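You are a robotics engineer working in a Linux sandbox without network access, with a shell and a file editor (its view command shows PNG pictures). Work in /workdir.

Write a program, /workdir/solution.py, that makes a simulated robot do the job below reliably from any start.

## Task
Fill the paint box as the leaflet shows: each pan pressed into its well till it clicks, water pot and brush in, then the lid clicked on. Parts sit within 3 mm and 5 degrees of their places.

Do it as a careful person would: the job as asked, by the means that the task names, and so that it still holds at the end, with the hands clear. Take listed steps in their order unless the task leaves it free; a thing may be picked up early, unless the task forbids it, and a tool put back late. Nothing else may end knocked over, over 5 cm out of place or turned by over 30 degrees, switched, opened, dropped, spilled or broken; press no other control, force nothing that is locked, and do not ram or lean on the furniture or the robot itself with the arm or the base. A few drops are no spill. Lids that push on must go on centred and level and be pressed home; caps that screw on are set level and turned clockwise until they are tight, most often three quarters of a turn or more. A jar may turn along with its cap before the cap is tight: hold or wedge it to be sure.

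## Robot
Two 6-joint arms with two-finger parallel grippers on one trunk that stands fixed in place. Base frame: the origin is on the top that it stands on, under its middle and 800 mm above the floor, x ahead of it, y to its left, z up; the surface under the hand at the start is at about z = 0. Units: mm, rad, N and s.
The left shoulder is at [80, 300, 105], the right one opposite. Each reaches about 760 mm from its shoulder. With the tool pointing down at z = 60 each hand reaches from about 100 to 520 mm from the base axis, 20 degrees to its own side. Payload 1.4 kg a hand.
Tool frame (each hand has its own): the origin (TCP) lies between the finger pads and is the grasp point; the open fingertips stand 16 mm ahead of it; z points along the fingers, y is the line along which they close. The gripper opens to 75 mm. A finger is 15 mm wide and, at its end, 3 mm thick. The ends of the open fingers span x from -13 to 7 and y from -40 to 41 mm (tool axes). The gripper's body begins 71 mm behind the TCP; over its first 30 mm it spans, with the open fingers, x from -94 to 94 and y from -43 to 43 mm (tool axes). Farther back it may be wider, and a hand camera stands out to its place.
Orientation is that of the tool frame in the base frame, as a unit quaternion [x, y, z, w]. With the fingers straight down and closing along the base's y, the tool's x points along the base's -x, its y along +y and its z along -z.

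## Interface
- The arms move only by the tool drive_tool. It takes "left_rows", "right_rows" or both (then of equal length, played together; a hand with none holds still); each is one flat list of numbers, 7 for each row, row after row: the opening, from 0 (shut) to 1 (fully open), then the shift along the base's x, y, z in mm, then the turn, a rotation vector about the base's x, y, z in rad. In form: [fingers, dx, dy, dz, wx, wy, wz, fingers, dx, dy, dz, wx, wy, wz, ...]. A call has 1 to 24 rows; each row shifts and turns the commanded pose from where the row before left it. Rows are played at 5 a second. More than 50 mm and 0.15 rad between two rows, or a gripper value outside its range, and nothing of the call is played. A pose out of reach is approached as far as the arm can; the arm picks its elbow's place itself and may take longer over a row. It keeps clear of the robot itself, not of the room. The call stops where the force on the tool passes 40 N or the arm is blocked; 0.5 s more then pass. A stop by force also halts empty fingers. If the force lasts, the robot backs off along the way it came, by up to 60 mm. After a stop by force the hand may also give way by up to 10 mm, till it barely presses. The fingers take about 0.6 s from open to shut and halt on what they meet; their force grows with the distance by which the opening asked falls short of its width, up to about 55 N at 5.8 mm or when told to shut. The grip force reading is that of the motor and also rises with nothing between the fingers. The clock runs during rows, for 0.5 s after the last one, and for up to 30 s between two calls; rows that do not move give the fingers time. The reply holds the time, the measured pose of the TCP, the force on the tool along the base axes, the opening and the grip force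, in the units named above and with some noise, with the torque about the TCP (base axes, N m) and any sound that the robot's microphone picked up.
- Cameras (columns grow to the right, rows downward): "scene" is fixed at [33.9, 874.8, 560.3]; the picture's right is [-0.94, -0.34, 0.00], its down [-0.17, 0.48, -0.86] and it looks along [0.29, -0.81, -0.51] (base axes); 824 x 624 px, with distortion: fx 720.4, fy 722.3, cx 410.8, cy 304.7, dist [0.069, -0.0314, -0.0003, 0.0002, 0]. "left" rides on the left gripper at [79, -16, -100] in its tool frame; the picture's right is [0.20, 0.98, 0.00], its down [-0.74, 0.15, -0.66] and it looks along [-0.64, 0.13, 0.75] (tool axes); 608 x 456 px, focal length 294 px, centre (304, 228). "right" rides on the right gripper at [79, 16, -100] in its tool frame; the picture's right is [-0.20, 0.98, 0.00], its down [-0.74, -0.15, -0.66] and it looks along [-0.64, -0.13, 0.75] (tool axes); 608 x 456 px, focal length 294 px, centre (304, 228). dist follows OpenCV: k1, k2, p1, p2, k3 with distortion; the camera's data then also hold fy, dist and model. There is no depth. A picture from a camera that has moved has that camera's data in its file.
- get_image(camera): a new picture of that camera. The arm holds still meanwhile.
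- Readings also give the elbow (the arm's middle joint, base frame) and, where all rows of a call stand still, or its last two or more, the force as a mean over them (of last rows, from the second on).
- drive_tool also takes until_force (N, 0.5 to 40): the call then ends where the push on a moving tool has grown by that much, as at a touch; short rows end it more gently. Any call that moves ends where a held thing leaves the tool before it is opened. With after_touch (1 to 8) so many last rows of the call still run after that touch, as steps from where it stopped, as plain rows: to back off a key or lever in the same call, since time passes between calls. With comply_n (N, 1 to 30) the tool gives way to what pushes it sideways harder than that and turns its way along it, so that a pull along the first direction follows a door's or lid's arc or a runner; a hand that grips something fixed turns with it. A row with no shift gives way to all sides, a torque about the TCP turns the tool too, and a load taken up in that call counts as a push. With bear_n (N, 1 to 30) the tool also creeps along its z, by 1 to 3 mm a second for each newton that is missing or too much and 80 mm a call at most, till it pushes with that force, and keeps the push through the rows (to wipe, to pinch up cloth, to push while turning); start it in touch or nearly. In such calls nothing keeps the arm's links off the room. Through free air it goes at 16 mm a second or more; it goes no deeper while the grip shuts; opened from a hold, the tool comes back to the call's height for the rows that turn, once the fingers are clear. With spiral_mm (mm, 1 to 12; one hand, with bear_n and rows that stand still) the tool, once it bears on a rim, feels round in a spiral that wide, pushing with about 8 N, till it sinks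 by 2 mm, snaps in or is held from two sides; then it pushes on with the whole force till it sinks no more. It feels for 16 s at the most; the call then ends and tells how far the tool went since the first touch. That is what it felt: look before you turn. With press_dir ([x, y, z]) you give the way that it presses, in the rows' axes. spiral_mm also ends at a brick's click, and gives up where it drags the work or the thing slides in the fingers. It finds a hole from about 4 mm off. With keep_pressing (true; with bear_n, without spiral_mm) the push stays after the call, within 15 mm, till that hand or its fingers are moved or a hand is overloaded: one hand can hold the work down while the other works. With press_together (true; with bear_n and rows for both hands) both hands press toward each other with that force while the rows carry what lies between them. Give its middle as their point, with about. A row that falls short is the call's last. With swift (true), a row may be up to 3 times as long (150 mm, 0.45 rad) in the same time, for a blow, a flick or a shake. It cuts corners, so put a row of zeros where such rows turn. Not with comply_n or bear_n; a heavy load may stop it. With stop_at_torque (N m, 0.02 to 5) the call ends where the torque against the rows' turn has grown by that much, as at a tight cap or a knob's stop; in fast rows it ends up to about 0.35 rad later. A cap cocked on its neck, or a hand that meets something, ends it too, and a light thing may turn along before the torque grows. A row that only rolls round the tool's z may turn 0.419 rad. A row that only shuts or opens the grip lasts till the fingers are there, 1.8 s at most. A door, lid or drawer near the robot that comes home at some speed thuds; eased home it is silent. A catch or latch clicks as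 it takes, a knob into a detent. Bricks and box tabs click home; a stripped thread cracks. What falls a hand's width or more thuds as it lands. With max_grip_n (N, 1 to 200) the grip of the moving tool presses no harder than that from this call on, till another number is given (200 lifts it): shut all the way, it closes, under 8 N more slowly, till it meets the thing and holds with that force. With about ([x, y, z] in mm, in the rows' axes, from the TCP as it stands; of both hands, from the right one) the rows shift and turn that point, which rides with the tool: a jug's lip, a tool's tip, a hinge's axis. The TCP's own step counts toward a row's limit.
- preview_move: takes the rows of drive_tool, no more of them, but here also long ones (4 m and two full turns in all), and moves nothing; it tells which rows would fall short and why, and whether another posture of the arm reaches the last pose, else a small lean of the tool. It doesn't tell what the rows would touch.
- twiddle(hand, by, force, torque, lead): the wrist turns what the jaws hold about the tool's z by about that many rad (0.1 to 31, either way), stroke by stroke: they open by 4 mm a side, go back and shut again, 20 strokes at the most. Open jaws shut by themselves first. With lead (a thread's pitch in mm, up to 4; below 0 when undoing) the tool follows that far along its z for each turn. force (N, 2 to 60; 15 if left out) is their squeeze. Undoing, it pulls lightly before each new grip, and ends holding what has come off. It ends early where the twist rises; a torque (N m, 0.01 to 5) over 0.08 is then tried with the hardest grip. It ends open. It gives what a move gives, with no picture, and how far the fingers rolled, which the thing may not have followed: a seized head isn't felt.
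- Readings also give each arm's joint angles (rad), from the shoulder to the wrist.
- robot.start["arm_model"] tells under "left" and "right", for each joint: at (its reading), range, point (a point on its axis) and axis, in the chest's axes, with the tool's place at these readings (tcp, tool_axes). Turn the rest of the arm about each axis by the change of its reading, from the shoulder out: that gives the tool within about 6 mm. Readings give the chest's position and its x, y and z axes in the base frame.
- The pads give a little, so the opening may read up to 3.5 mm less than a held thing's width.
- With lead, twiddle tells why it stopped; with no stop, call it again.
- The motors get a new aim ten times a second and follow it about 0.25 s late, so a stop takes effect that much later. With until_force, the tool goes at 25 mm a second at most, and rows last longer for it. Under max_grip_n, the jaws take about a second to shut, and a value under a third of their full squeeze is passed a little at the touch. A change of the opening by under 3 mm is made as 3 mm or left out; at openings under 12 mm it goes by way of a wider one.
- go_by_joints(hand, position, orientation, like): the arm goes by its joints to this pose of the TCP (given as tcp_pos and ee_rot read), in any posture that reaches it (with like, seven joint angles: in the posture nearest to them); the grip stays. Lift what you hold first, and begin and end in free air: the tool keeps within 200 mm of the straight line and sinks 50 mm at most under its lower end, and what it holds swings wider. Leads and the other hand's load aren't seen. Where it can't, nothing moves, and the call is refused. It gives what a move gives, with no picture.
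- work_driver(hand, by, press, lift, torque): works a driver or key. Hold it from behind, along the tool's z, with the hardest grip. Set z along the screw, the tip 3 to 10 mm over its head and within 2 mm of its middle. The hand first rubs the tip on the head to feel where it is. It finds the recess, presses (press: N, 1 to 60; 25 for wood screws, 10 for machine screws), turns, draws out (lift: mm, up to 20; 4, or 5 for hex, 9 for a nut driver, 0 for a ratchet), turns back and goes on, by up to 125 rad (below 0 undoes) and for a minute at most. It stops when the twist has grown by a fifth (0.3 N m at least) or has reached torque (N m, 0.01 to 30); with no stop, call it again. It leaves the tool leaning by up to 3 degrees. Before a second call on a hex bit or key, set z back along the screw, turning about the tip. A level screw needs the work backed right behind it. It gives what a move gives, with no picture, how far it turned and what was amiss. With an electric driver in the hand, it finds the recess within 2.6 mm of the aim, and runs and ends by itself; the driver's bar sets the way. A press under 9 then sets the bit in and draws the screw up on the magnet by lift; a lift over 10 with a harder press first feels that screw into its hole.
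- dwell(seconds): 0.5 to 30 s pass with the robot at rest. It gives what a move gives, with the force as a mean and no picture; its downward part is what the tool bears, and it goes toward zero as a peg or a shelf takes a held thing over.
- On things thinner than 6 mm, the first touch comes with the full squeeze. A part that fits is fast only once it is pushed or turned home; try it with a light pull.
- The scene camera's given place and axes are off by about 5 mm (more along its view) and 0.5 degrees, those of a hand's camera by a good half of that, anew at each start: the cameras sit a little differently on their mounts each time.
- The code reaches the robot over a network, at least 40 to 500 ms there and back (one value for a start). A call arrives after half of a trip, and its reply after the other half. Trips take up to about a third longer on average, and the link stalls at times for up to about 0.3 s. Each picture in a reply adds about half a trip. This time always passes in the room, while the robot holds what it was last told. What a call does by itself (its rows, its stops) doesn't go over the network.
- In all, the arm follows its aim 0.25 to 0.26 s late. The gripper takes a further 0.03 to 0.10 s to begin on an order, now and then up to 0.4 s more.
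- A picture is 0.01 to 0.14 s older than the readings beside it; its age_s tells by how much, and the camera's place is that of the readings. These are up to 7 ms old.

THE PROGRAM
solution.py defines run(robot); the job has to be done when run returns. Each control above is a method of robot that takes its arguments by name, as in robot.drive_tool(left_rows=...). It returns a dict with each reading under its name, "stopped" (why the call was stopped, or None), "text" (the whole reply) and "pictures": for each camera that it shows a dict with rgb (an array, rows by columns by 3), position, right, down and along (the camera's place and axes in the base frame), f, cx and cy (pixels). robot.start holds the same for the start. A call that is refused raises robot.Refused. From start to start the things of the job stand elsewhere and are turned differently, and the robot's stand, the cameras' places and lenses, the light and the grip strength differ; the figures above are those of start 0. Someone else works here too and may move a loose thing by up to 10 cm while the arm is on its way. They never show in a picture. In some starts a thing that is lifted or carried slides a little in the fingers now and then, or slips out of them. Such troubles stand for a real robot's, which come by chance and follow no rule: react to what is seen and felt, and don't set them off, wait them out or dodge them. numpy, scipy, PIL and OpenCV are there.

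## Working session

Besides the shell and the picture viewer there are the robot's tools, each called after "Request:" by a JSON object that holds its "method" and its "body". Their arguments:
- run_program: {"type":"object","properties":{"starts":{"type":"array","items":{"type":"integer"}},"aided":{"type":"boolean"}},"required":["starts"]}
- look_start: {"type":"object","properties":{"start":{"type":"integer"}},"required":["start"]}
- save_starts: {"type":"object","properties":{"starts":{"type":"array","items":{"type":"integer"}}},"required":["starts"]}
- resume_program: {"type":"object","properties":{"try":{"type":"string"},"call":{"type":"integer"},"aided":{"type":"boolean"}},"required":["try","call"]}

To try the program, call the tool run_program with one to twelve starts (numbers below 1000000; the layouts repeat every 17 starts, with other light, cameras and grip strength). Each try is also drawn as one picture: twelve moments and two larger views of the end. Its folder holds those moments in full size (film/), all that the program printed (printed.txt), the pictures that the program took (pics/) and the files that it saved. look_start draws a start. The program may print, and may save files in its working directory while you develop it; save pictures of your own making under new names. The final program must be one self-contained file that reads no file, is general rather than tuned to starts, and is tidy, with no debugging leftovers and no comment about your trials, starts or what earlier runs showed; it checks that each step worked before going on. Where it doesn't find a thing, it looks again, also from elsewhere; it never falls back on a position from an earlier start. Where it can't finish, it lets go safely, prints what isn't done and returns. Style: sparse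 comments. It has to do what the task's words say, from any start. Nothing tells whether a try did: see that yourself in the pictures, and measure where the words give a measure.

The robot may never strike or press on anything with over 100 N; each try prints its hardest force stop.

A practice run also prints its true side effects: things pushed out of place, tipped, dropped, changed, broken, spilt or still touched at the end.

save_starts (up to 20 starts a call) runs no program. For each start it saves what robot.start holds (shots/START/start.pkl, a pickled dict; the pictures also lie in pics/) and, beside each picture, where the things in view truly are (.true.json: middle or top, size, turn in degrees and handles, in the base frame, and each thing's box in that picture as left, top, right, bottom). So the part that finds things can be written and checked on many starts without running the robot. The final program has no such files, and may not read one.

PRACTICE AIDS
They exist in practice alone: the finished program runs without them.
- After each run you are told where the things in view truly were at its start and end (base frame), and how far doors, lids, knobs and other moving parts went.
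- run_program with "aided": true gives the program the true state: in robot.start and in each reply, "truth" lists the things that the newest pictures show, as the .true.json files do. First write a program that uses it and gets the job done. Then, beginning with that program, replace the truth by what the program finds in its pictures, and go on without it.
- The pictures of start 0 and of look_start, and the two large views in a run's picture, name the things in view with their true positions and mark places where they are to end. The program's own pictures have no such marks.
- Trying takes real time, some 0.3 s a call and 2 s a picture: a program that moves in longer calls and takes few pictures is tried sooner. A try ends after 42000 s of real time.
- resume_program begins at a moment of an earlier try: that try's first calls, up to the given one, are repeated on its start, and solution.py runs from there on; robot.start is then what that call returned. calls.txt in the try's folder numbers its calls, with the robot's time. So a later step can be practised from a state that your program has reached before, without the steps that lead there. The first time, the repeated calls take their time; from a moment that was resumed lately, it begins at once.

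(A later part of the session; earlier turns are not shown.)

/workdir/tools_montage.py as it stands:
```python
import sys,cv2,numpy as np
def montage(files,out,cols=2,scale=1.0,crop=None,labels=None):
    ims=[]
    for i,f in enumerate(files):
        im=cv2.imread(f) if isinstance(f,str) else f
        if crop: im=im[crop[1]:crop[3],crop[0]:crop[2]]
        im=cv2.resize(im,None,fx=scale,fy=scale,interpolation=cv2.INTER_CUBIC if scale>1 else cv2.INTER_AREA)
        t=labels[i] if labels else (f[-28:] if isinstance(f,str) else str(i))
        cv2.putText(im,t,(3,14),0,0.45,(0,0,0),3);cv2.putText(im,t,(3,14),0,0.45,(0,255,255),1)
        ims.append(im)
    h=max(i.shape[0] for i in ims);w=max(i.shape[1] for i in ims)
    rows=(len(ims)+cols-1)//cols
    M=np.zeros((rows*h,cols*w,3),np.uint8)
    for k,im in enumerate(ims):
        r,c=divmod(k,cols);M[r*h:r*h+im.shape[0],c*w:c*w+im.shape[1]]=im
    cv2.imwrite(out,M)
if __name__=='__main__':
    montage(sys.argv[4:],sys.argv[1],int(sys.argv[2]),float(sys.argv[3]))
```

View /workdir/tmp/leaf.png

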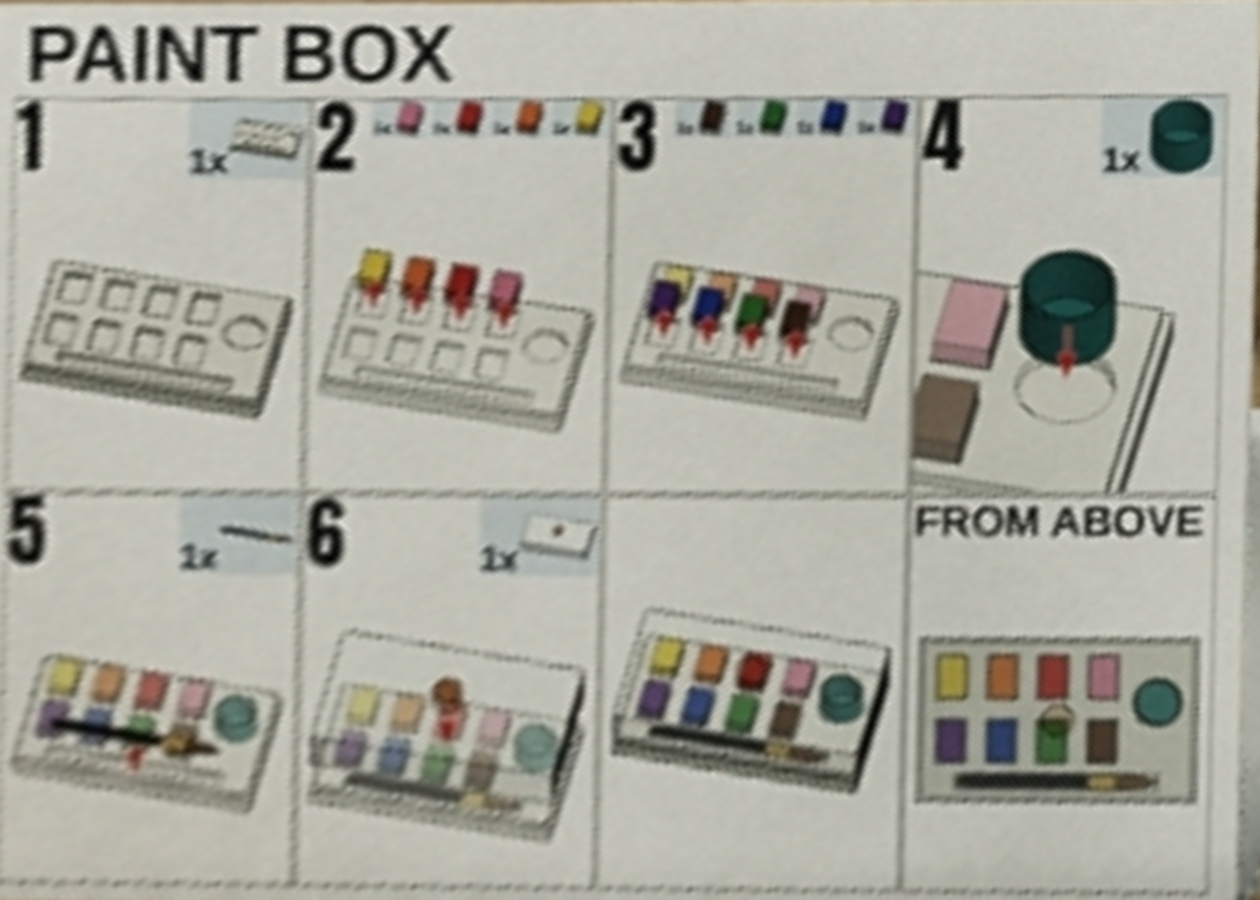

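Request:
{"method": "look_start", "body": {"start": 8}}

```text
time: 0.0
left_tcp_pos: [397.5, 295.1, 114.2]
left_ee_rot: [-0.002, 1.0, -0.005, -0.006]
left_force: [-0.8, 0.0, 0.1]
left_wrist_torque: [0.01, -0.02, 0.02]
left_finger_gap: 75.2
left_finger_force: 0.1
left_joint angles: [0.009, 0.44, 0.0, 1.332, 1.382, 1.559, 0.012]
left_elbow: [191.9, 299.1, 343.9]
right_tcp_pos: [398.3, -294.3, 121.5]
right_ee_rot: [0.003, 1.0, 0.006, -0.01]
right_force: [0.0, 0.4, -0.5]
right_wrist_torque: [-0.01, 0.02, 0.01]
right_finger_gap: 75.2
right_finger_force: 0.1
right_joint angles: [0.009, 0.452, 0.0, 1.285, 1.424, 1.559, 0.014]
right_elbow: [195.1, -299.1, 342.0]
chest position: [-0.1, 0.1, 105.0]
chest axes: [[1.0, 0.0, 0.0], [0.0, 1.0, 0.0], [0.0, 0.0, 1.0]]
pictures: runs/002_start8/pics/000_scene.png, runs/002_start8/pics/000_right.png, runs/002_start8/pics/000_left.png
```

View /workdir/runs/002_start8/pics/000_scene.png

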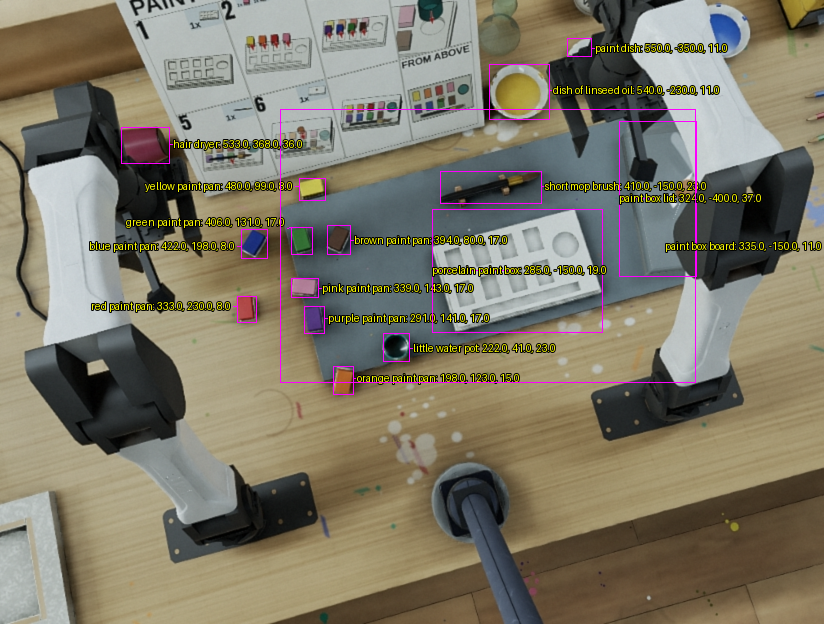

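```bash
cd /workdir; python3 - <<'E'
import json,pickle
seen={}
for s in range(17):
    for c in ['scene','left','right']:
        for x in json.load(open(f'shots/{s}/pics/000_{c}.true.json'))['things']:
            if x['name'] not in seen: seen[x['name']]=(s,x)
for k,v in seen.items(): print(v)
for s in range(17):
    st=pickle.load(open(f'shots/{s}/start.pkl','rb'))
    p=st['pictures']
    print(s,[(c,p[c]['rgb'].shape,p[c]['f'],p[c]['cx'],p[c]['cy'],p[c].get('dist'),p[c].get('model')) for c in p])
E
```

```text
(0, {'name': 'little water pot', 'centre': [197.0, 218.0, 20.0], 'size': [36.0, 36.0, 27.0], 'yaw': 26.0, 'tilt': 29, 'foot_top_z': [-3.0, 43.0], 'box': [446, 392, 483, 430]})
(0, {'name': 'short mop brush', 'centre': [410.0, 50.0, 23.0], 'size': [12.0, 12.0, 150.0], 'yaw': 59.0, 'tilt': 90, 'foot_top_z': [17.0, 29.0], 'box': [332, 286, 376, 339]})
(0, {'name': 'yellow paint pan', 'centre': [345.0, 315.0, 17.0], 'size': [22.0, 33.0, 16.0], 'yaw': -90.0, 'tilt': 0, 'foot_top_z': [9.0, 25.0], 'box': [300, 422, 334, 450]})
(0, {'name': 'orange paint pan', 'centre': [193.0, 331.0, 12.0], 'size': [22.0, 33.0, 16.0], 'yaw': -170.0, 'tilt': 34, 'foot_top_z': [-1.0, 25.0], 'box': [424, 462, 451, 501]})
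(0, {'name': 'red paint pan', 'centre': [355.0, 240.0, 17.0], 'size': [22.0, 33.0, 16.0], 'yaw': -50.0, 'tilt': 0, 'foot_top_z': [9.0, 25.0], 'box': [321, 384, 352, 409]})
(0, {'name': 'pink paint pan', 'centre': [421.0, 363.0, 13.0], 'size': [22.0, 33.0, 16.0], 'yaw': 10.0, 'tilt': 21, 'foot_top_z': [0.0, 26.0], 'box': [221, 434, 251, 468]})
(0, {'name': 'purple paint pan', 'centre': [246.0, 293.0, 17.0], 'size': [22.0, 33.0, 16.0], 'yaw': -54.0, 'tilt': 0, 'foot_top_z': [9.0, 25.0], 'box': [388, 430, 421, 457]})
(0, {'name': 'blue paint pan', 'centre': [420.0, 315.0, 17.0], 'size': [22.0, 33.0, 16.0], 'yaw': -90.0, 'tilt': 0, 'foot_top_z': [9.0, 25.0], 'box': [242, 409, 276, 436]})
(0, {'name': 'green paint pan', 'centre': [474.0, 266.0, 14.0], 'size': [22.0, 33.0, 16.0], 'yaw': -123.0, 'tilt': 21, 'foot_top_z': [-1.0, 29.0], 'box': [227, 379, 255, 403]})
(0, {'name': 'brown paint pan', 'centre': [477.0, 329.0, 12.0], 'size': [22.0, 33.0, 16.0], 'yaw': -179.0, 'tilt': 28, 'foot_top_z': [-1.0, 24.0], 'box': [193, 407, 227, 437]})
(0, {'name': 'paint box lid', 'centre': [348.0, -177.0, 37.0], 'size': [210.0, 125.0, 55.0], 'yaw': -5.0, 'tilt': 0, 'foot_top_z': [9.0, 64.0], 'box': [371, 217, 459, 280]})
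(0, {'name': 'paint dish', 'centre': [550.0, -340.0, 11.0], 'size': [86.0, 82.0, 22.0], 'yaw': 90.0, 'tilt': 0, 'foot_top_z': [0.0, 22.0], 'box': [348, 194, 391, 219]})
(0, {'name': 'paint box leaflet', 'centre': [633.0, 256.0, 133.0], 'size': [420.0, 193.0, 265.0], 'yaw': -90.0, 'tilt': 0, 'foot_top_z': [0.0, 265.0], 'box': [-15, 128, 270, 498]})
(0, {'name': 'blunt pencil', 'centre': [364.0, -490.0, 3.0], 'size': [165.0, 8.0, 7.0], 'yaw': 95.0, 'tilt': 0, 'foot_top_z': [0.0, 7.0]})
(1, {'name': 'dish of linseed oil', 'centre': [540.0, -130.0, 11.0], 'size': [86.0, 82.0, 22.0], 'yaw': 90.0, 'tilt': 0, 'foot_top_z': [0.0, 22.0], 'box': [594, 334, 625, 349]})
(2, {'name': 'gesso tub', 'centre': [610.0, -360.0, 30.0], 'size': [84.0, 80.0, 60.0], 'yaw': -90.0, 'tilt': 0, 'foot_top_z': [0.0, 60.0], 'box': [694, 357, 757, 422]})
(5, {'name': 'hair dryer switch', 'centre': [518.0, 412.0, 51.0], 'handles': [[517.0, 413.0, 55.0]], 'moves': 'turns', 'axis': [-0.01, 1.0, -0.02], 'pivot': [519.0, 412.0, 48.0], 'now': -12.0, 'shut_open': [-12.0, 12.0], 'box': [398, 121, 408, 129]})
(5, {'name': 'paint box board', 'centre': [335.0, -150.0, 11.0], 'size': [600.0, 260.0, 21.0], 'yaw': -90.0, 'tilt': 0, 'foot_top_z': [0.0, 21.0], 'box': [308, 239, 689, 628]})
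(5, {'name': 'hair dryer', 'centre': [533.0, 368.0, 36.0], 'size': [165.0, 187.0, 74.0], 'yaw': -90.0, 'tilt': 1, 'foot_top_z': [-4.0, 76.0], 'box': [369, 95, 475, 163]})
(8, {'name': 'porcelain paint box', 'centre': [285.0, -150.0, 19.0], 'size': [210.0, 125.0, 19.0], 'yaw': -90.0, 'tilt': 0, 'foot_top_z': [9.0, 28.0], 'box': [432, 209, 602, 332]})
0 [('scene', (624, 824, 3), 720.4, 410.8, 304.7, array([ 0.069 , -0.0314, -0.0003,  0.0002,  0.    ]), 'radial'), ('right', (456, 608, 3), 294.5, 304.0, 228.0, None, None), ('left', (456, 608, 3), 294.5, 304.0, 228.0, None, None)]
1 [('scene', (624, 824, 3), 714.4, 410.8, 304.7, array([ 0.069 , -0.0314, -0.0003,  0.0002,  0.    ]), 'radial'), ('right', (456, 608, 3), 294.5, 304.0, 228.0, None, None), ('left', (456, 608, 3), 294.5, 304.0, 228.0, None, None)]
2 [('scene', (624, 824, 3), 836.4, 410.8, 304.7, array([ 0.069 , -0.0314, -0.0003,  0.0002,  0.    ]), 'radial'), ('right', (456, 608, 3), 294.5, 304.0, 228.0, None, None), ('left', (456, 608, 3), 294.5, 304.0, 228.0, None, None)]
3 [('scene', (624, 824, 3), 836.4, 410.8, 304.7, array([ 0.069 , -0.0314, -0.0003,  0.0002,  0.    ]), 'radial'), ('right', (456, 608, 3), 294.5, 304.0, 228.0, None, None), ('left', (456, 608, 3), 294.5, 304.0, 228.0, None, None)]
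4 [('scene', (624, 824, 3), 836.4, 410.8, 304.7, array([ 0.069 , -0.0314, -0.0003,  0.0002,  0.    ]), 'radial'), ('right', (456, 608, 3), 294.5, 304.0, 228.0, None, None), ('left', (456, 608, 3), 294.5, 304.0, 228.0, None, None)]
5 [('scene', (624, 824, 3), 709.1, 410.8, 304.7, array([ 0.069 , -0.0314, -0.0003,  0.0002,  0.    ]), 'radial'), ('right', (456, 608, 3), 294.5, 304.0, 228.0, None, None), ('left', (456, 608, 3), 294.5, 304.0, 228.0, None, None)]
6 [('scene', (624, 824, 3), 836.4, 410.8, 304.7, array([ 0.069 , -0.0314, -0.0003,  0.0002,  0.    ]), 'radial'), ('right', (456, 608, 3), 294.5, 304.0, 228.0, None, None), ('left', (456, 608, 3), 294.5, 304.0, 228.0, None, None)]
7 [('scene', (624, 824, 3), 753.8, 410.8, 304.7, array([ 0.069 , -0.0314, -0.0003,  0.0002,  0.    ]), 'radial'), ('right', (456, 608, 3), 294.5, 304.0, 228.0, None, None), ('left', (456, 608, 3), 294.5, 304.0, 228.0, None, None)]
8 [('scene', (624, 824, 3), 759.9, 410.8, 304.7, array([ 0.069 , -0.0314, -0.0003,  0.0002,  0.    ]), 'radial'), ('right', (456, 608, 3), 294.5, 304.0, 228.0, None, None), ('left', (456, 608, 3), 294.5, 304.0, 228.0, None, None)]
9 [('scene', (624, 824, 3), 808.5, 410.8, 304.7, array([ 0.069 , -0.0314, -0.0003,  0.0002,  0.    ]), 'radial'), ('right', (456, 608, 3), 294.5, 304.0, 228.0, None, None), ('left', (456, 608, 3), 294.5, 304.0, 228.0, None, None)]
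10 [('scene', (624, 824, 3), 684.0, 410.8, 304.7, array([ 0.069 , -0.0314, -0.0003,  0.0002,  0.    ]), 'radial'), ('right', (456, 608, 3), 294.5, 304.0, 228.0, None, None), ('left', (456, 608, 3), 294.5, 304.0, 228.0, None, None)]
11 [('scene', (624, 824, 3), 782.6, 410.8, 304.7, array([ 0.069 , -0.0314, -0.0003,  0.0002,  0.    ]), 'radial'), ('right', (456, 608, 3), 294.5, 304.0, 228.0, None, None), ('left', (456, 608, 3), 294.5, 304.0, 228.0, None, None)]
12 [('scene', (624, 824, 3), 771.6, 410.8, 304.7, array([ 0.069 , -0.0314, -0.0003,  0.0002,  0.    ]), 'radial'), ('right', (456, 608, 3), 294.5, 304.0, 228.0, None, None), ('left', (456, 608, 3), 294.5, 304.0, 228.0, None, None)]
13 [('scene', (624, 824, 3), 836.4, 410.8, 304.7, array([ 0.069 , -0.0314, -0.0003,  0.0002,  0.    ]), 'radial'), ('right', (456, 608, 3), 294.5, 304.0, 228.0, None, None), ('left', (456, 608, 3), 294.5, 304.0, 228.0, None, None)]
14 [('scene', (624, 824, 3), 750.8, 410.8, 304.7, array([ 0.069 , -0.0314, -0.0003,  0.0002,  0.    ]), 'radial'), ('right', (456, 608, 3), 294.5, 304.0, 228.0, None, None), ('left', (456, 608, 3), 294.5, 304.0, 228.0, None, None)]
15 [('scene', (624, 824, 3), 729.2, 410.8, 304.7, array([ 0.069 , -0.0314, -0.0003,  0.0002,  0.    ]), 'radial'), ('right', (456, 608, 3), 294.5, 304.0, 228.0, None, None), ('left', (456, 608, 3), 294.5, 304.0, 228.0, None, None)]
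16 [('scene', (624, 824, 3), 836.4, 410.8, 304.7, array([ 0.069 , -0.0314, -0.0003,  0.0002,  0.    ]), 'radial'), ('right', (456, 608, 3), 294.5, 304.0, 228.0, None, None), ('left', (456, 608, 3), 294.5, 304.0, 228.0, None, None)]
```

```bash
cd /workdir; cat > kin.py <<'E'
import numpy as np,pickle
from scipy.spatial.transform import Rotation as Rot
class Kin:
    def __init__(s,model,chest):
        k=[i for i in range(7) if model['range'][i][1]>model['range'][i][0]]
        s.k=k
        s.at=np.array(model['at'])[k];s.rng=np.array(model['range'])[k]
        s.pt=np.array(model['point'])[k]+chest;s.ax=np.array(model['axis'])[k]
        s.ax/=np.linalg.norm(s.ax,axis=1)[:,None]
        s.p0=np.array(model['tcp'])+chest;s.R0=Rot.from_matrix(np.array(model['tool_axes']).T).as_matrix()
    def fk(s,q,jac=False):
        R=np.eye(3);t=np.zeros(3);A=[];P=[]
        for i in range(6):
            A.append(R@s.ax[i]);P.append(R@s.pt[i]+t)
            Ri=Rot.from_rotvec(s.ax[i]*(q[i]-s.at[i])).as_matrix()
            t=t+R@(s.pt[i]-Ri@s.pt[i]);R=R@Ri
        p=R@s.p0+t;Rt=R@s.R0
        if not jac:return p,Rt
        A=np.array(A);P=np.array(P)
        return p,Rt,np.vstack([np.cross(A,p-P).T,A.T]),P
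    def ik(s,p,R,q=None):
        q=s.at.copy() if q is None else np.array(q,float)
        W=np.array([1,1,1,200,200,200.])
        for it in range(60):
            pp,RR,J,_=s.fk(q,True)
            e=np.r_[p-pp,Rot.from_matrix(R@RR.T).as_rotvec()]*W
            if np.linalg.norm(e)<0.05:break
            J=J*W[:,None]
            dq=np.linalg.solve(J.T@J+25*np.eye(6),J.T@e)
            dq*=min(1,0.4/np.abs(dq).max())
            q=np.clip(q+dq,s.rng[:,0],s.rng[:,1])
        return q,np.linalg.norm(e)
DOWN=np.diag([-1.,1,-1])
def tool(yaw,pitch=0):
    return Rot.from_euler('z',yaw,degrees=True).as_matrix()@Rot.from_euler('y',-pitch,degrees=True).as_matrix()@DOWN
if __name__=='__main__':
    st=pickle.load(open('shots/0/start.pkl','rb'))
    K=Kin(st['arm_model']['left'],np.array(st['chest position']))
    for pitch in [-20,0,15,30]:
      for yaw in [0,-90,90]:
        print('pitch',pitch,'yaw',yaw)
        for x in [500,450,400,350,300,250,200,150]:
            print(x,''.join('#' if K.ik(np.array([x,y,40.]),tool(yaw,pitch))[1]<1 else '.' for y in range(500,-301,-25)))
E
python3 kin.py > tmp/reach.txt; python3 - <<'E'
L=open('/workdir/tmp/reach.txt').read().split('\n')
B=[L[i*9:(i+1)*9] for i in range(12)]
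print('cols: y=500..-300 step 25')
for r in range(4):
    for j in range(9): print('   '.join(B[r*3+c][j].ljust(38) for c in range(3)))
E
python3 - <<'E'
import cv2,numpy as np,pickle,json,sys
sys.path.insert(0,'/workdir')
from tools_montage import montage
ims=[];lab=[]
for s in range(17):
    st=pickle.load(open(f'/workdir/shots/{s}/start.pkl','rb'));p=st['pictures']['scene']
    d={}
    for c in ['scene','left','right']:
        for x in json.load(open(f'/workdir/shots/{s}/pics/000_{c}.true.json'))['things']: d[x['name']]=x
    b=d['short mop brush']['centre'];x0=b[0]+(215 if True else 0);y0=b[1]+200
    u,v=np.meshgrid(np.linspace(230,-230,345),np.linspace(330,0,248))
    P=np.stack([x0-97+v*np.sin(.49),y0+u,v*np.cos(.49)],-1)-p['position']
    X=P@p['right']/(P@p['along']);Y=P@p['down']/(P@p['along']);r2=X*X+Y*Y;k=1+.069*r2-.0314*r2*r2
    ims.append(cv2.remap(p['rgb'][...,::-1],np.float32(X*k*p['f']+p['cx']),np.float32(Y*k*p['fy']+p['cy']),cv2.INTER_CUBIC));lab.append(str(s))
montage(ims,'/workdir/tmp/leafs.png',5,1,labels=lab)
E
```

```text
cols: y=500..-300 step 25
pitch -20 yaw 0                          pitch -20 yaw -90                        pitch -20 yaw 90                      
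500 .................................    500 #############....................    500 ....#################............ 
450 .................................    450 ###############..................    450 ..##################............. 
400 .................................    400 #################................    400 ###################.............. 
350 ##################...............    350 ###################..............    350 ##################............... 
300 #####################............    300 ####################.............    300 #################................ 
250 #######################..........    250 .####################............    250 ################................. 
200 #########################........    200 ..###################............    200 ###############.................. 
150 ###########################......    150 ...###################...........    150 ##############................... 
pitch 0 yaw 0                            pitch 0 yaw -90                          pitch 0 yaw 90                        
500 ...###########...................    500 ################.................    500 .###################............. 
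450 ##################...............    450 ###################..............    450 ###################.............. 
400 #####################............    400 #####################............    400 ##################............... 
350 #######################..........    350 #######################..........    350 ################................. 
300 #########################........    300 ..######################.........    300 ###############.................. 
250 ##########################.......    250 ...######################........    250 ##############................... 
200 ###########################......    200 ....######################.......    200 #############.................... 
150 ############################.....    150 .....#####################.......    150 ############..................... 
pitch 15 yaw 0                           pitch 15 yaw -90                         pitch 15 yaw 90                       
500 ####################.............    500 .##################..............    500 ################................. 
450 ######################...........    450 ######################...........    450 #################................ 
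400 ########################.........    400 .#######################.........    400 ################................. 
350 ##########################.......    350 ..########################.......    350 ##############................... 
300 ###########################......    300 ....#######################......    300 #############.................... 
250 ###########################......    250 .....#######################.....    250 ############..................... 
200 ############################.....    200 ......#######################....    200 ###########...................... 
150 ############################.....    150 .......######################....    150 ##########....................... 
pitch 30 yaw 0                           pitch 30 yaw -90                         pitch 30 yaw 90                       
500 #######################..........    500 ....##################...........    500 #############.................... 
450 #########################........    450 ...######################........    450 ##############................... 
400 ##########################.......    400 ....#######################......    400 #############.................... 
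350 ###########################......    350 .....########################....    350 ############..................... 
300 ############################.....    300 ......########################...    300 ###########...................... 
250 ############################.....    250 .......########################..    250 ##########....................... 
200 #############################....    200 ........#######################..    200 #########........................ 
150 #############################....    150 .........#######################.    150 ########......................... 
```

View /workdir/tmp/leafs.png

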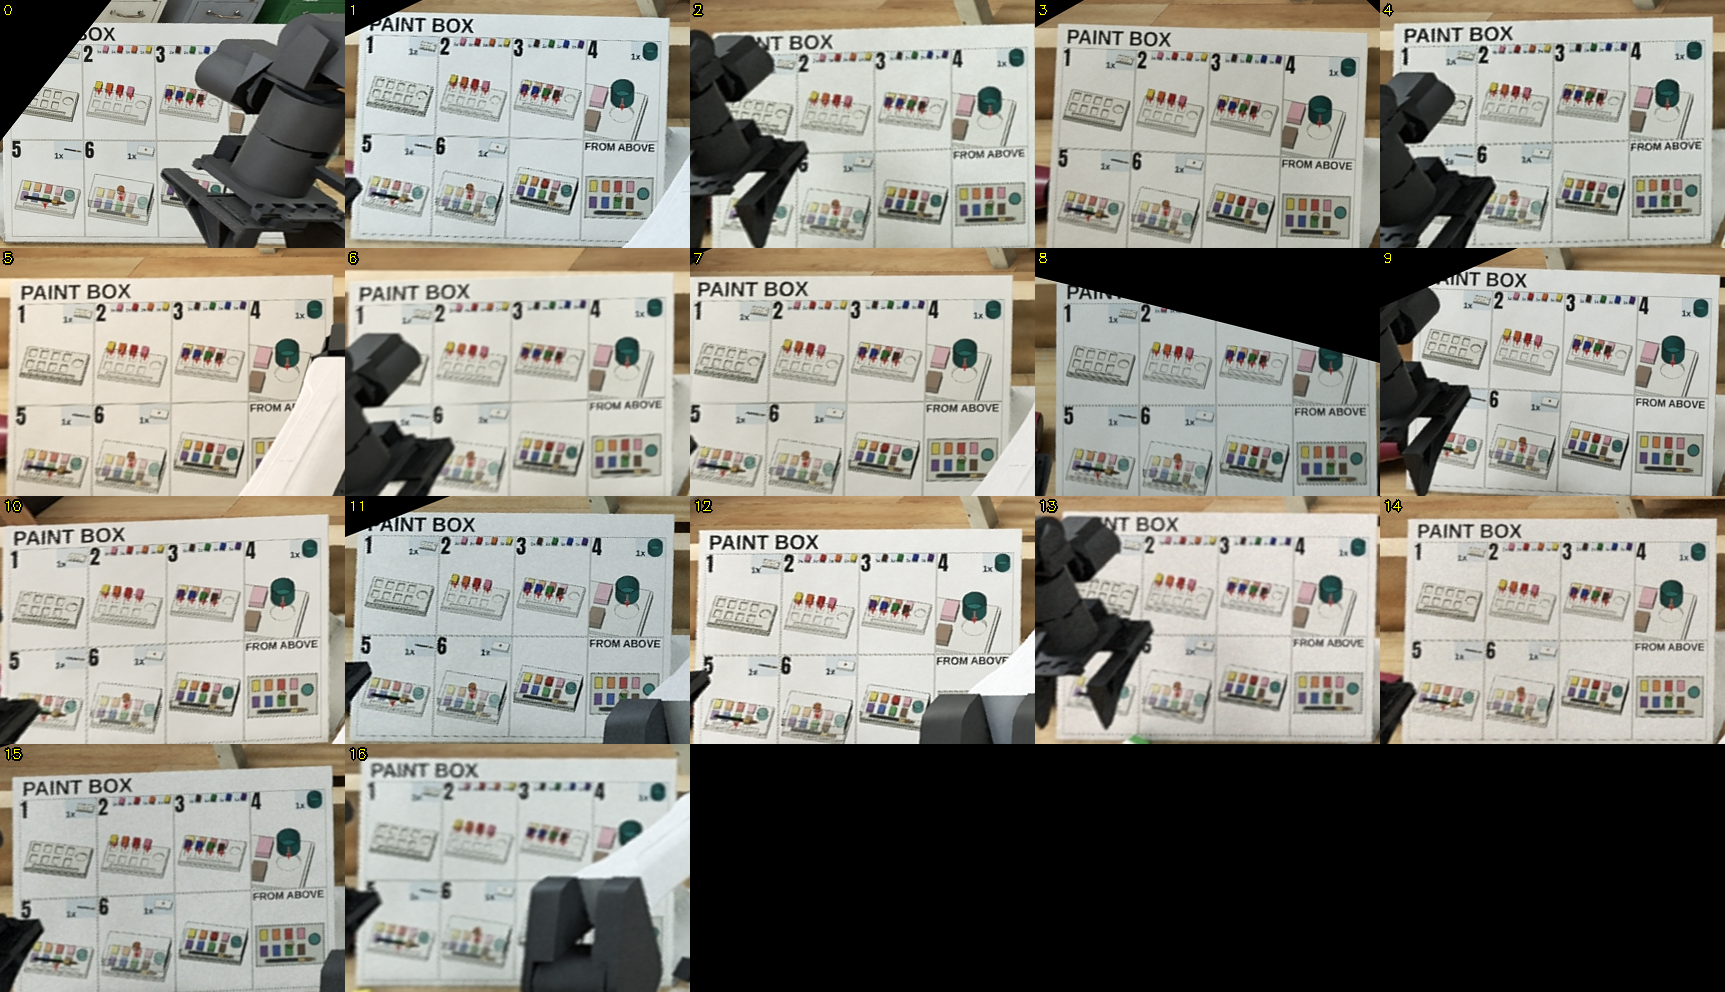

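```bash
cd /workdir; cat > devlog.py <<'E'
import pickle as _pickle
class _Log:
    def __init__(s,r):
        s._r=r;s.start=r.start;s.Refused=r.Refused;s._n=0;s._f=open('log.pkl','wb')
        _pickle.dump(('start',{},r.start),s._f);s._f.flush()
    def __getattr__(s,name):
        fn=getattr(s._r,name)
        def call(**k):
            r=fn(**k);s._n+=1
            _pickle.dump((name,k,r),s._f);s._f.flush()
            return r
        return call
E
cat > exp1.py <<'E'
import numpy as np
from scipy.spatial.transform import Rotation as Rot
DOWN=np.diag([-1.,1,-1])
def tool(yaw,pitch=0):
    return Rot.from_euler('z',yaw,degrees=True).as_matrix()@Rot.from_euler('y',-pitch,degrees=True).as_matrix()@DOWN
def run(robot):
    robot=_Log(robot)
    st={'r':robot.start}
    def pose(h): return np.array(st['r'][h+'_tcp_pos']),Rot.from_quat(st['r'][h+'_ee_rot']).as_matrix()
    cmd={h:pose(h) for h in('left','right')}
    def show(h,tag):
        r=st['r'];p,R=pose(h)
        print(tag,'t',r['time'],'err',np.round(p-cmd[h][0],1),np.round(np.degrees(Rot.from_matrix(R@cmd[h][1].T).as_rotvec()),2),'F',r[h+'_force'],'gap',r[h+'_finger_gap'],r['stopped'],list(r.get('pictures',{})))
    def go(h,p,R,g=1,still=0,**k):
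        p0,R0=cmd[h];d=np.array(p)-p0;w=Rot.from_matrix(R@R0.T).as_rotvec()
        n=int(max(1,np.ceil(np.linalg.norm(d)/35),np.ceil(np.linalg.norm(w)/.12)))
        rows=([g,*(d/n),*(w/n)]*n)+[g,0,0,0,0,0,0]*still
        st['r']=robot.drive_tool(**{h+'_rows':[float(x) for x in rows]},**k)
        cmd[h]=(np.array(p,float),R);show(h,str(p))
    h='left'
    go(h,[380,150,160],tool(0))
    print(st['r']['text'])
    go(h,[380,150,160],tool(0));go(h,[380,150,160],tool(0))
    go(h,[360,60,160],tool(0));r=robot.get_image(camera=h);print(r['text'],r.keys())
    go(h,[340,50,100],tool(0));robot.get_image(camera=h);robot.get_image(camera='scene')
    go(h,[310,70,70],tool(0),g=.3,still=3);robot.get_image(camera=h)
    for i in range(6): go(h,[311+i,70,70],tool(0),g=.3)
    for i in range(6): go(h,[315-i,70,70],tool(0),g=.3)
    for i in range(6): go(h,[310,71+i,70],tool(0),g=.3)
    for i in range(6): go(h,[310,75-i,70],tool(0),g=.3)
    for i in range(6): go(h,[310,70,71+i],tool(0),g=.3)
    for i in range(6): go(h,[310,70,75-i],tool(0),g=.3)
    go(h,[290,70,70],tool(0),g=0,still=3);robot.get_image(camera=h)
    go(h,[290,20,100],tool(-90),g=1);robot.get_image(camera=h);robot.get_image(camera='scene')
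    go(h,[290,100,200],tool(-45,-15),g=1);robot.get_image(camera=h)
    go(h,[380,280,200],tool(0,-15),g=1);robot.get_image(camera=h)
    go(h,[360,240,60],tool(0),g=1);robot.get_image(camera=h);robot.get_image(camera='scene')
    print(robot.preview_move(left_rows=[1,400,0,0,0,0,0]))
    h='right'
    go(h,[380,-177,180],tool(0));robot.get_image(camera=h)
    go(h,[350,-177,110],tool(0));robot.get_image(camera=h)
E
cat devlog.py exp1.py > solution.py
```

```text
(no output)
```

Request:
{"method": "run_program", "body": {"starts": [0], "aided": true}}

```text
start 0: the program ran to its end; ended at 53 s after 63 calls; force stops 0; side effects: colour board is still touched; picture: runs/003_start0/film.png
truly, at the start (base frame, mm): little water pot middle [197.0, 218.0, 20.0], turned 26.0 degrees; short mop brush middle [410.0, 50.0, 23.0], turned 59.0 degrees; yellow paint pan middle [345.0, 315.0, 17.0], turned -90.0 degrees; orange paint pan middle [193.0, 331.0, 12.0], turned -170.0 degrees; red paint pan middle [355.0, 240.0, 17.0], turned -50.0 degrees; pink paint pan middle [421.0, 363.0, 13.0], turned 10.0 degrees; purple paint pan middle [246.0, 293.0, 17.0], turned -54.0 degrees; blue paint pan middle [420.0, 315.0, 17.0], turned -90.0 degrees; green paint pan middle [474.0, 266.0, 14.0], turned -123.0 degrees; brown paint pan middle [477.0, 329.0, 12.0], turned -179.0 degrees; paint box lid middle [348.0, -177.0, 37.0], turned -5.0 degrees; paint dish middle [550.0, -340.0, 11.0], turned 90.0 degrees; paint dish middle [560.0, -245.0, 11.0], turned 90.0 degrees; paint box leaflet middle [633.0, 256.0, 133.0], turned -90.0 degrees; blunt pencil middle [364.0, -490.0, 3.0], turned 95.0 degrees; paint dish middle [550.0, -150.0, 11.0],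 turned 90.0 degrees
truly, at the end (base frame, mm): little water pot middle [197.0, 218.0, 20.0], turned 26.0 degrees; short mop brush middle [410.0, 50.0, 23.0], turned 59.0 degrees; yellow paint pan middle [345.0, 315.0, 17.0], turned -90.0 degrees; orange paint pan middle [193.0, 331.0, 12.0], turned -170.0 degrees; red paint pan middle [366.0, 248.0, 26.0], turned -43.0 degrees; pink paint pan middle [421.0, 363.0, 13.0], turned 10.0 degrees; purple paint pan middle [246.0, 293.0, 17.0], turned -54.0 degrees; blue paint pan middle [420.0, 315.0, 17.0], turned -90.0 degrees; green paint pan middle [474.0, 266.0, 14.0], turned -123.0 degrees; brown paint pan middle [477.0, 329.0, 12.0], turned -179.0 degrees; paint box lid middle [348.0, -177.0, 37.0], turned -5.0 degrees; paint box board middle [335.0, 50.0, 11.0], turned -90.0 degrees; porcelain paint box middle [285.0, 50.0, 19.0], turned -90.0 degrees; paint dish middle [560.0, -245.0, 11.0], turned 90.0 degrees; paint dish middle [550.0, -150.0, 11.0], turned 90.0 degrees; paint dish middle [550.0, -340.0, 11.0], turned 90.0 degrees
here)", 'truth': [{'name': 'little water pot', 'centre': [197.0, 218.0, 20.0], 'size': [36.0, 36.0, 27.0], 'yaw': 26.0, 'tilt': 29, 'foot_top_z': [-3.0, 43.0]}, {'name': 'short mop brush', 'centre': [410.0, 50.0, 23.0], 'size': [12.0, 12.0, 150.0], 'yaw': 59.0, 'tilt': 90, 'foot_top_z': [17.0, 29.0]}, {'name': 'yellow paint pan', 'centre': [345.0, 315.0, 17.0], 'size': [22.0, 33.0, 16.0], 'yaw': -90.0, 'tilt': 0, 'foot_top_z': [9.0, 25.0]}, {'name': 'orange paint pan', 'centre': [193.0, 331.0, 12.0], 'size': [22.0, 33.0, 16.0], 'yaw': -170.0, 'tilt': 34, 'foot_top_z': [-1.0, 25.0]}, {'name': 'red paint pan', 'centre': [366.0, 248.0, 26.0], 'size': [22.0, 33.0, 16.0], 'yaw': -43.0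, 'tilt': 90, 'foot_top_z': [9.0, 42.0]}, {'name': 'pink paint pan', 'centre': [421.0, 363.0, 13.0], 'size': [22.0, 33.0, 16.0], 'yaw': 10.0, 'tilt': 21, 'foot_top_z': [0.0, 26.0]}, {'name': 'purple paint pan', 'centre': [246.0, 293.0, 17.0], 'size': [22.0, 33.0, 16.0], 'yaw': -54.0, 'tilt': 0, 'foot_top_z': [9.0, 25.0]}, {'name': 'blue paint pan', 'centre': [420.0, 315.0, 17.0], 'size': [22.0, 33.0, 16.0], 'yaw': -90.0, 'tilt': 0, 'foot_top_z': [9.0, 25.0]}, {'name': 'green paint pan', 'centre': [474.0, 266.0, 14.0], 'size': [22.0, 33.0, 16.0], 'yaw': -123.0, 'tilt': 21, 'foot_top_z': [-1.0, 29.0]}, {'name': 'brown paint pan', 'centre': [477.0, 329.0, 12.0], 'size': [22.0, 33.0, 16.0], 'yaw': -179.0, 'tilt': 28, 'foot_top_z': [-1.0, 24.0]}, {'name': 'paint box lid', 'centre': [348.0, -177.0, 37.0], 'size': [210.0, 125.0, 55.0], 'yaw': -5.0, 'tilt': 0, 'foot_top_z': [9.0, 64.0]}, {'name': 'paint box board', 'centre': [335.0, 50.0, 11.0], 'size': [600.0, 260.0, 21.0], 'yaw': -90.0, 'tilt': 0, 'foot_top_z': [0.0, 21.0]}, {'name': 'porcelain paint box', 'centre': [285.0, 50.0, 19.0], 'size': [210.0, 125.0, 19.0], 'yaw': -90.0, 'tilt': 0, 'foot_top_z': [9.0, 28.0]}, {'name': 'paint dish', 'centre': [550.0, -340.0, 11.0], 'size': [86.0, 82.0, 22.0], 'yaw': 90.0, 'tilt': 0, 'foot_top_z': [0.0, 22.0]}, {'name': 'paint dish', 'centre': [560.0, -245.0, 11.0], 'size': [86.0, 82.0, 22.0], 'yaw': 90.0, 'tilt': 0, 'foot_top_z': [0.0, 22.0]}, {'name': 'blunt pencil', 'centre': [364.0, -490.0, 3.0], 'size': [165.0, 8.0, 7.0], 'yaw': 95.0, 'tilt': 0, 'foot_top_z': [0.0, 7.0]}], 'pictures': {}}
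[380, -177, 180] t 51.0 err [  7.1 -49.8 -34.5] [0.34 1.49 0.69] F [-0.2, -0.6, -2.8] gap 75.0 None []
[350, -177, 110] t 52.5 err [  0.9 -53.  -28.7] [-0.11  3.32  0.  ] F [6.9, -0.4, 0.3] gap 75.0 None []
```

```bash
cd /workdir; ls runs/003_start0 runs/003_start0/pics | head -60; cut -c1-420 runs/003_start0/printed.txt; head -5 runs/003_start0/calls.txt
```

```text
runs/003_start0:
calls.txt
film
film.png
log.pkl
pics
printed.txt
solution.py

runs/003_start0/pics:
000_left.json
000_left.png
000_right.json
000_right.png
000_scene.json
000_scene.png
005_left.json
005_left.png
008_left.json
008_left.png
009_scene.json
009_scene.png
011_left.json
011_left.png
055_left.json
055_left.png
058_left.json
058_left.png
059_scene.json
059_scene.png
061_left.json
061_left.png
063_left.json
063_left.png
066_left.json
066_left.png
067_scene.json
067_scene.png
070_right.json
070_right.png
072_right.json
072_right.png
[380, 150, 160] t 1.6 err [ 0.1 19.2 -5.7] [-1.03 -1.03 -0.92] F [-7.5, 3.1, -3.7] gap 75.0 None []
time: 1.6
left_tcp_pos: [380.1, 169.2, 154.3]
left_ee_rot: [0.008, 1.0, -0.009, 0.009]
left_force: [-7.5, 3.1, -3.7]
left_wrist_torque: [-0.07, -0.07, -0.09]
left_finger_gap: 75.0
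left_finger_force: 0.0
left_joint angles: [0.342, 0.45, 0.0, 1.15, 1.518, 1.559, 0.325]
left_elbow: [186.9, 254.9, 343.0]
left hand out of reach, approached as far as the arm can: row 5 (row 5: joint 4 at its end (1 is at the shoulder); short by 21.0 mm and 0.0 rad)
right_tcp_pos: [397.9, -294.4, 122.1]
right_ee_rot: [0.002, 1.0, 0.005, -0.01]
right_force: [-0.2, -0.5, 0.8]
right_wrist_torque: [-0.01, -0.01, 0.02]
right_finger_gap: 75.0
right_finger_force: 0.1
right_joint angles: [0.01, 0.452, 0.0, 1.285, 1.426, 1.56, 0.014]
right_elbow: [195.1, -299.2, 343.0]
left joints allow a turn about the tool's z of: [2.443, -1.745]
chest position: [0.1, 0.1, 104.9]
chest axes: [[1.0, 0.0, 0.0], [0.0, 1.0, 0.0], [0.0, 0.0, 1.0]]
[380, 150, 160] t 2.5 err [-0.4 19.6 -5.7] [-0.8  -0.92 -0.57] F [-7.5, 3.2, -4.3] gap 75.0 None []
[380, 150, 160] t 3.3 err [-0.3 19.5 -5.6] [-0.8  -0.92 -0.57] F [-7.4, 3.4, -3.5] gap 75.0 None []
[360, 60, 160] t 4.5 err [ 6.  61.4 -8.4] [-0.8 -0.8 -0.8] F [-7.9, 4.6, -5.3] gap 75.0 None []
taken dict_keys(['stopped', 'text', 'taken', 'truth', 'pictures'])
[340, 50, 100] t 5.7 err [  3.7  63.7 -16.8] [ 1.03  2.52 -0.57] F [7.9, -4.1, 0.4] gap 75.0 None []
[310, 70, 70] t 7.8 err [  9.2  58.7 -14. ] [-0.11  0.57  0.  ] F [6.1, -3.5, 0.7] gap 22.1 None []
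[311, 70, 70] t 8.8 err [  8.3  58.8 -13.9] [-0.23  0.46  0.  ] F [2.6, -3.1, -0.6] gap 22.1 None []
[312, 70, 70] t 9.7 err [  7.3  58.9 -13.9] [-0.23  0.46  0.  ] F [2.3, -3.0, -0.5] gap 22.1 None []
[313, 70, 70] t 10.5 err [  6.4  59.1 -13.9] [-0.23  0.46  0.  ] F [1.8, -2.2, -0.9] gap 22.1 None []
[314, 70, 70] t 11.3 err [  5.4  59.2 -13.9] [-0.23  0.46  0.  ] F [0.6, -1.1, -1.1] gap 22.1 None []
[315, 70, 70] t 12.2 err [  4.2  59.3 -13.9] [-0.11  0.46  0.  ] F [-1.0, -1.3, -1.6] gap 22.1 None []
[316, 70, 70] t 13.0 err [  3.6  59.8 -13.9] [-0.11  0.46  0.11] F [-4.0, 0.0, -1.8] gap 22.1 None []
[315, 70, 70] t 13.9 err [  4.7  59.8 -13.8] [-0.23  0.46  0.11] F [-2.6, 0.1, -1.5] gap 22.1 None []
[314, 70, 70] t 14.7 err [  6.   59.7 -13.6] [-0.23  0.46  0.11] F [-0.3, -0.7, -1.6] gap 22.1 None []
[313, 70, 70] t 15.6 err [  7.   59.6 -13.5] [-0.23  0.46  0.11] F [1.1, -1.1, -1.3] gap 22.1 None []
[312, 70, 70] t 16.4 err [  8.1  59.5 -13.5] [-0.23  0.46  0.11] F [2.6, -3.1, 1.0] gap 22.1 None []
[311, 70, 70] t 17.2 err [  8.9  59.4 -13.4] [-0.23  0.46  0.11] F [3.1, -2.6, -0.2] gap 22.1 None []
[310, 70, 70] t 18.1 err [  9.5  59.3 -13.8] [-0.23  0.46  0.  ] F [6.2, -3.1, 0.2] gap 22.1 None []
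[310, 71, 70] t 18.9 err [  9.7  58.8 -13.7] [-0.23  0.46  0.11] F [6.4, -4.2, 0.8] gap 22.1 None []
[310, 72, 70] t 19.8 err [  9.7  57.9 -13.6] [-0.23  0.46  0.11] F [5.5, -4.0, 0.4] gap 22.1 None []
[310, 73, 70] t 20.6 err [  9.1  57.4 -13.3] [-0.23  0.46  0.11] F [6.2, -3.8, 0.6] gap 22.1 None []
[310, 74, 70] t 21.5 err [  9.1  56.9 -13.7] [-0.23  0.46  0.11] F [5.9, -5.3, 1.1] gap 22.1 None []
[310, 75, 70] t 22.3 err [  8.7  57.9 -14. ] [-0.11  0.46  0.11] F [5.4, -4.6, 0.7] gap 22.1 None []
[310, 76, 70] t 23.1 err [  8.8  57.4 -13.5] [-0.23  0.46  0.11] F [6.4, -5.2, 0.4] gap 22.1 None []
[310, 75, 70] t 24.0 err [  8.8  58.4 -13.5] [-0.23  0.46  0.11] F [3.4, -4.7, 0.5] gap 22.1 None []
[310, 74, 70] t 24.8 err [  8.6  59.2 -13.5] [-0.23  0.46  0.  ] F [4.1, -2.8, 0.2] gap 22.1 None []
[310, 73, 70] t 25.7 err [  8.6  60.2 -13.5] [-0.23  0.46  0.  ] F [3.2, -2.3, 0.2] gap 22.1 None []
[310, 72, 70] t 26.5 err [  8.3  60.8 -13.5] [-0.23  0.46  0.  ] F [3.2, -0.8, -0.9] gap 22.1 None []
[310, 71, 70] t 27.4 err [  7.8  61.2 -13.6] [-0.23  0.34 -0.11] F [2.1, 0.0, -0.4] gap 22.1 None []
[310, 70, 70] t 28.2 err [  7.7  61.7 -13.6] [-0.23  0.34 -0.23] F [0.1, -0.3, -1.4] gap 22.1 None []
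[310, 70, 71] t 29.0 err [  7.7  62.  -14.6] [-0.23  0.34 -0.11] F [1.0, -0.5, -0.2] gap 22.1 None []
[310, 70, 72] t 29.9 err [  7.6  61.9 -15.4] [-0.23  0.34 -0.23] F [2.5, -0.5, -0.6] gap 22.1 None []
[310, 70, 73] t 30.7 err [  7.6  62.2 -16.3] [-0.23  0.46 -0.11] F [-0.4, -0.1, -2.1] gap 22.1 None []
[310, 70, 74] t 31.6 err [  7.3  61.9 -17.2] [-0.23  0.46 -0.23] F [-0.6, 0.8, -2.0] gap 22.1 None []
[310, 70, 75] t 32.4 err [  7.   62.5 -17.8] [-0.11  0.57 -0.11] F [-0.2, 1.7, -3.0] gap 22.1 None []
[310, 70, 76] t 33.2 err [  6.6  62.5 -18.3] [-0.11  0.69 -0.23] F [-1.3, 1.0, -3.3] gap 22.1 None []
[310, 70, 75] t 34.1 err [  6.6  62.3 -17.1] [-0.11  0.69 -0.23] F [-1.3, 0.7, -2.9] gap 22.1 None []
[310, 70, 74] t 34.9 err [  6.9  62.2 -16.1] [-0.11  0.57 -0.23] F [0.2, 0.3, -3.2] gap 22.1 None []
[310, 70, 73] t 35.8 err [  7.   62.1 -15.1] [-0.11  0.57 -0.23] F [0.9, 0.3, -1.8] gap 22.1 None []
[310, 70, 72] t 36.6 err [  7.3  62.1 -13.9] [-0.11  0.57 -0.23] F [0.6, 0.5, -1.9] gap 22.1 None []
[310, 70, 71] t 37.5 err [  7.4  62.  -12.9] [-0.11  0.46 -0.23] F [0.6, 0.1, -1.0] gap 22.1 None []
[310, 70, 70] t 38.3 err [  8.   61.9 -12.1] [-0.23  0.34 -0.11] F [2.1, -0.7, 0.0] gap 22.1 None []
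[290, 70, 70] t 39.7 err [ 10.3  60.6 -12.3] [-0.34  0.23 -0.34] F [6.7, -1.9, 2.0] gap 0.0 None []
[290, 20, 100] t 43.4 err [ 9.  63.6 -9.5] [-0.89  0.08  1.94] F [-4.5, 5.7, -1.8] gap 75.0 None []
[290, 100, 200] t 45.4 err [  6.9  19.2 -60.8] [ -9.08  -3.23 -23.59] F [-6.0, 4.7, -3.9] gap 75.0 None []
[380, 280, 200] t 47.4 err [-19.5 -29.9 -63.2] [ -4.13  -8.2  -35.82] F [-7.6, 1.7, -3.4] gap 75.0 None []
[360, 240, 60] t 49.2 err [-19.  -12.6 -30.2] [  8.05  -6.42 -36.52] F [2.1, 4.6, 23.1] gap 74.4 None []
{'stopped': None, 'text': "left hand would fall short: row 1 (row 1: the arm can't take that pose from this posture; short by 180.0 mm and 0.0 rad; no clear posture reaches the last pose from here)", 'left hand would fall short': "row 1 (row 1: the arm can't take that pose from this posture; short by 180.0 mm and 0.0 rad; no clear posture reaches the last pose from here)", 'truth': [{'name': 'little water pot', 'cent
[380, -177, 180] t 51.0 err [  7.1 -49.8 -34.5] [0.34 1.49 0.69] F [-0.2, -0.6, -2.8] gap 75.0 None []
[350, -177, 110] t 52.5 err [  0.9 -53.  -28.7] [-0.11  3.32  0.  ] F [6.9, -0.4, 0.3] gap 75.0 None []
1 1.6 s drive_tool
2 2.5 s drive_tool
3 3.3 s drive_tool
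4 4.5 s drive_tool
5 4.6 s get_image
```

```bash
cd /workdir; R=runs/003_start0/pics; python3 tools_montage.py tmp/m.png 3 1 $R/005_left.png $R/008_left.png $R/011_left.png $R/055_left.png $R/058_left.png $R/061_left.png $R/063_left.png $R/070_right.png $R/072_right.png
```

```text
(no output)
```

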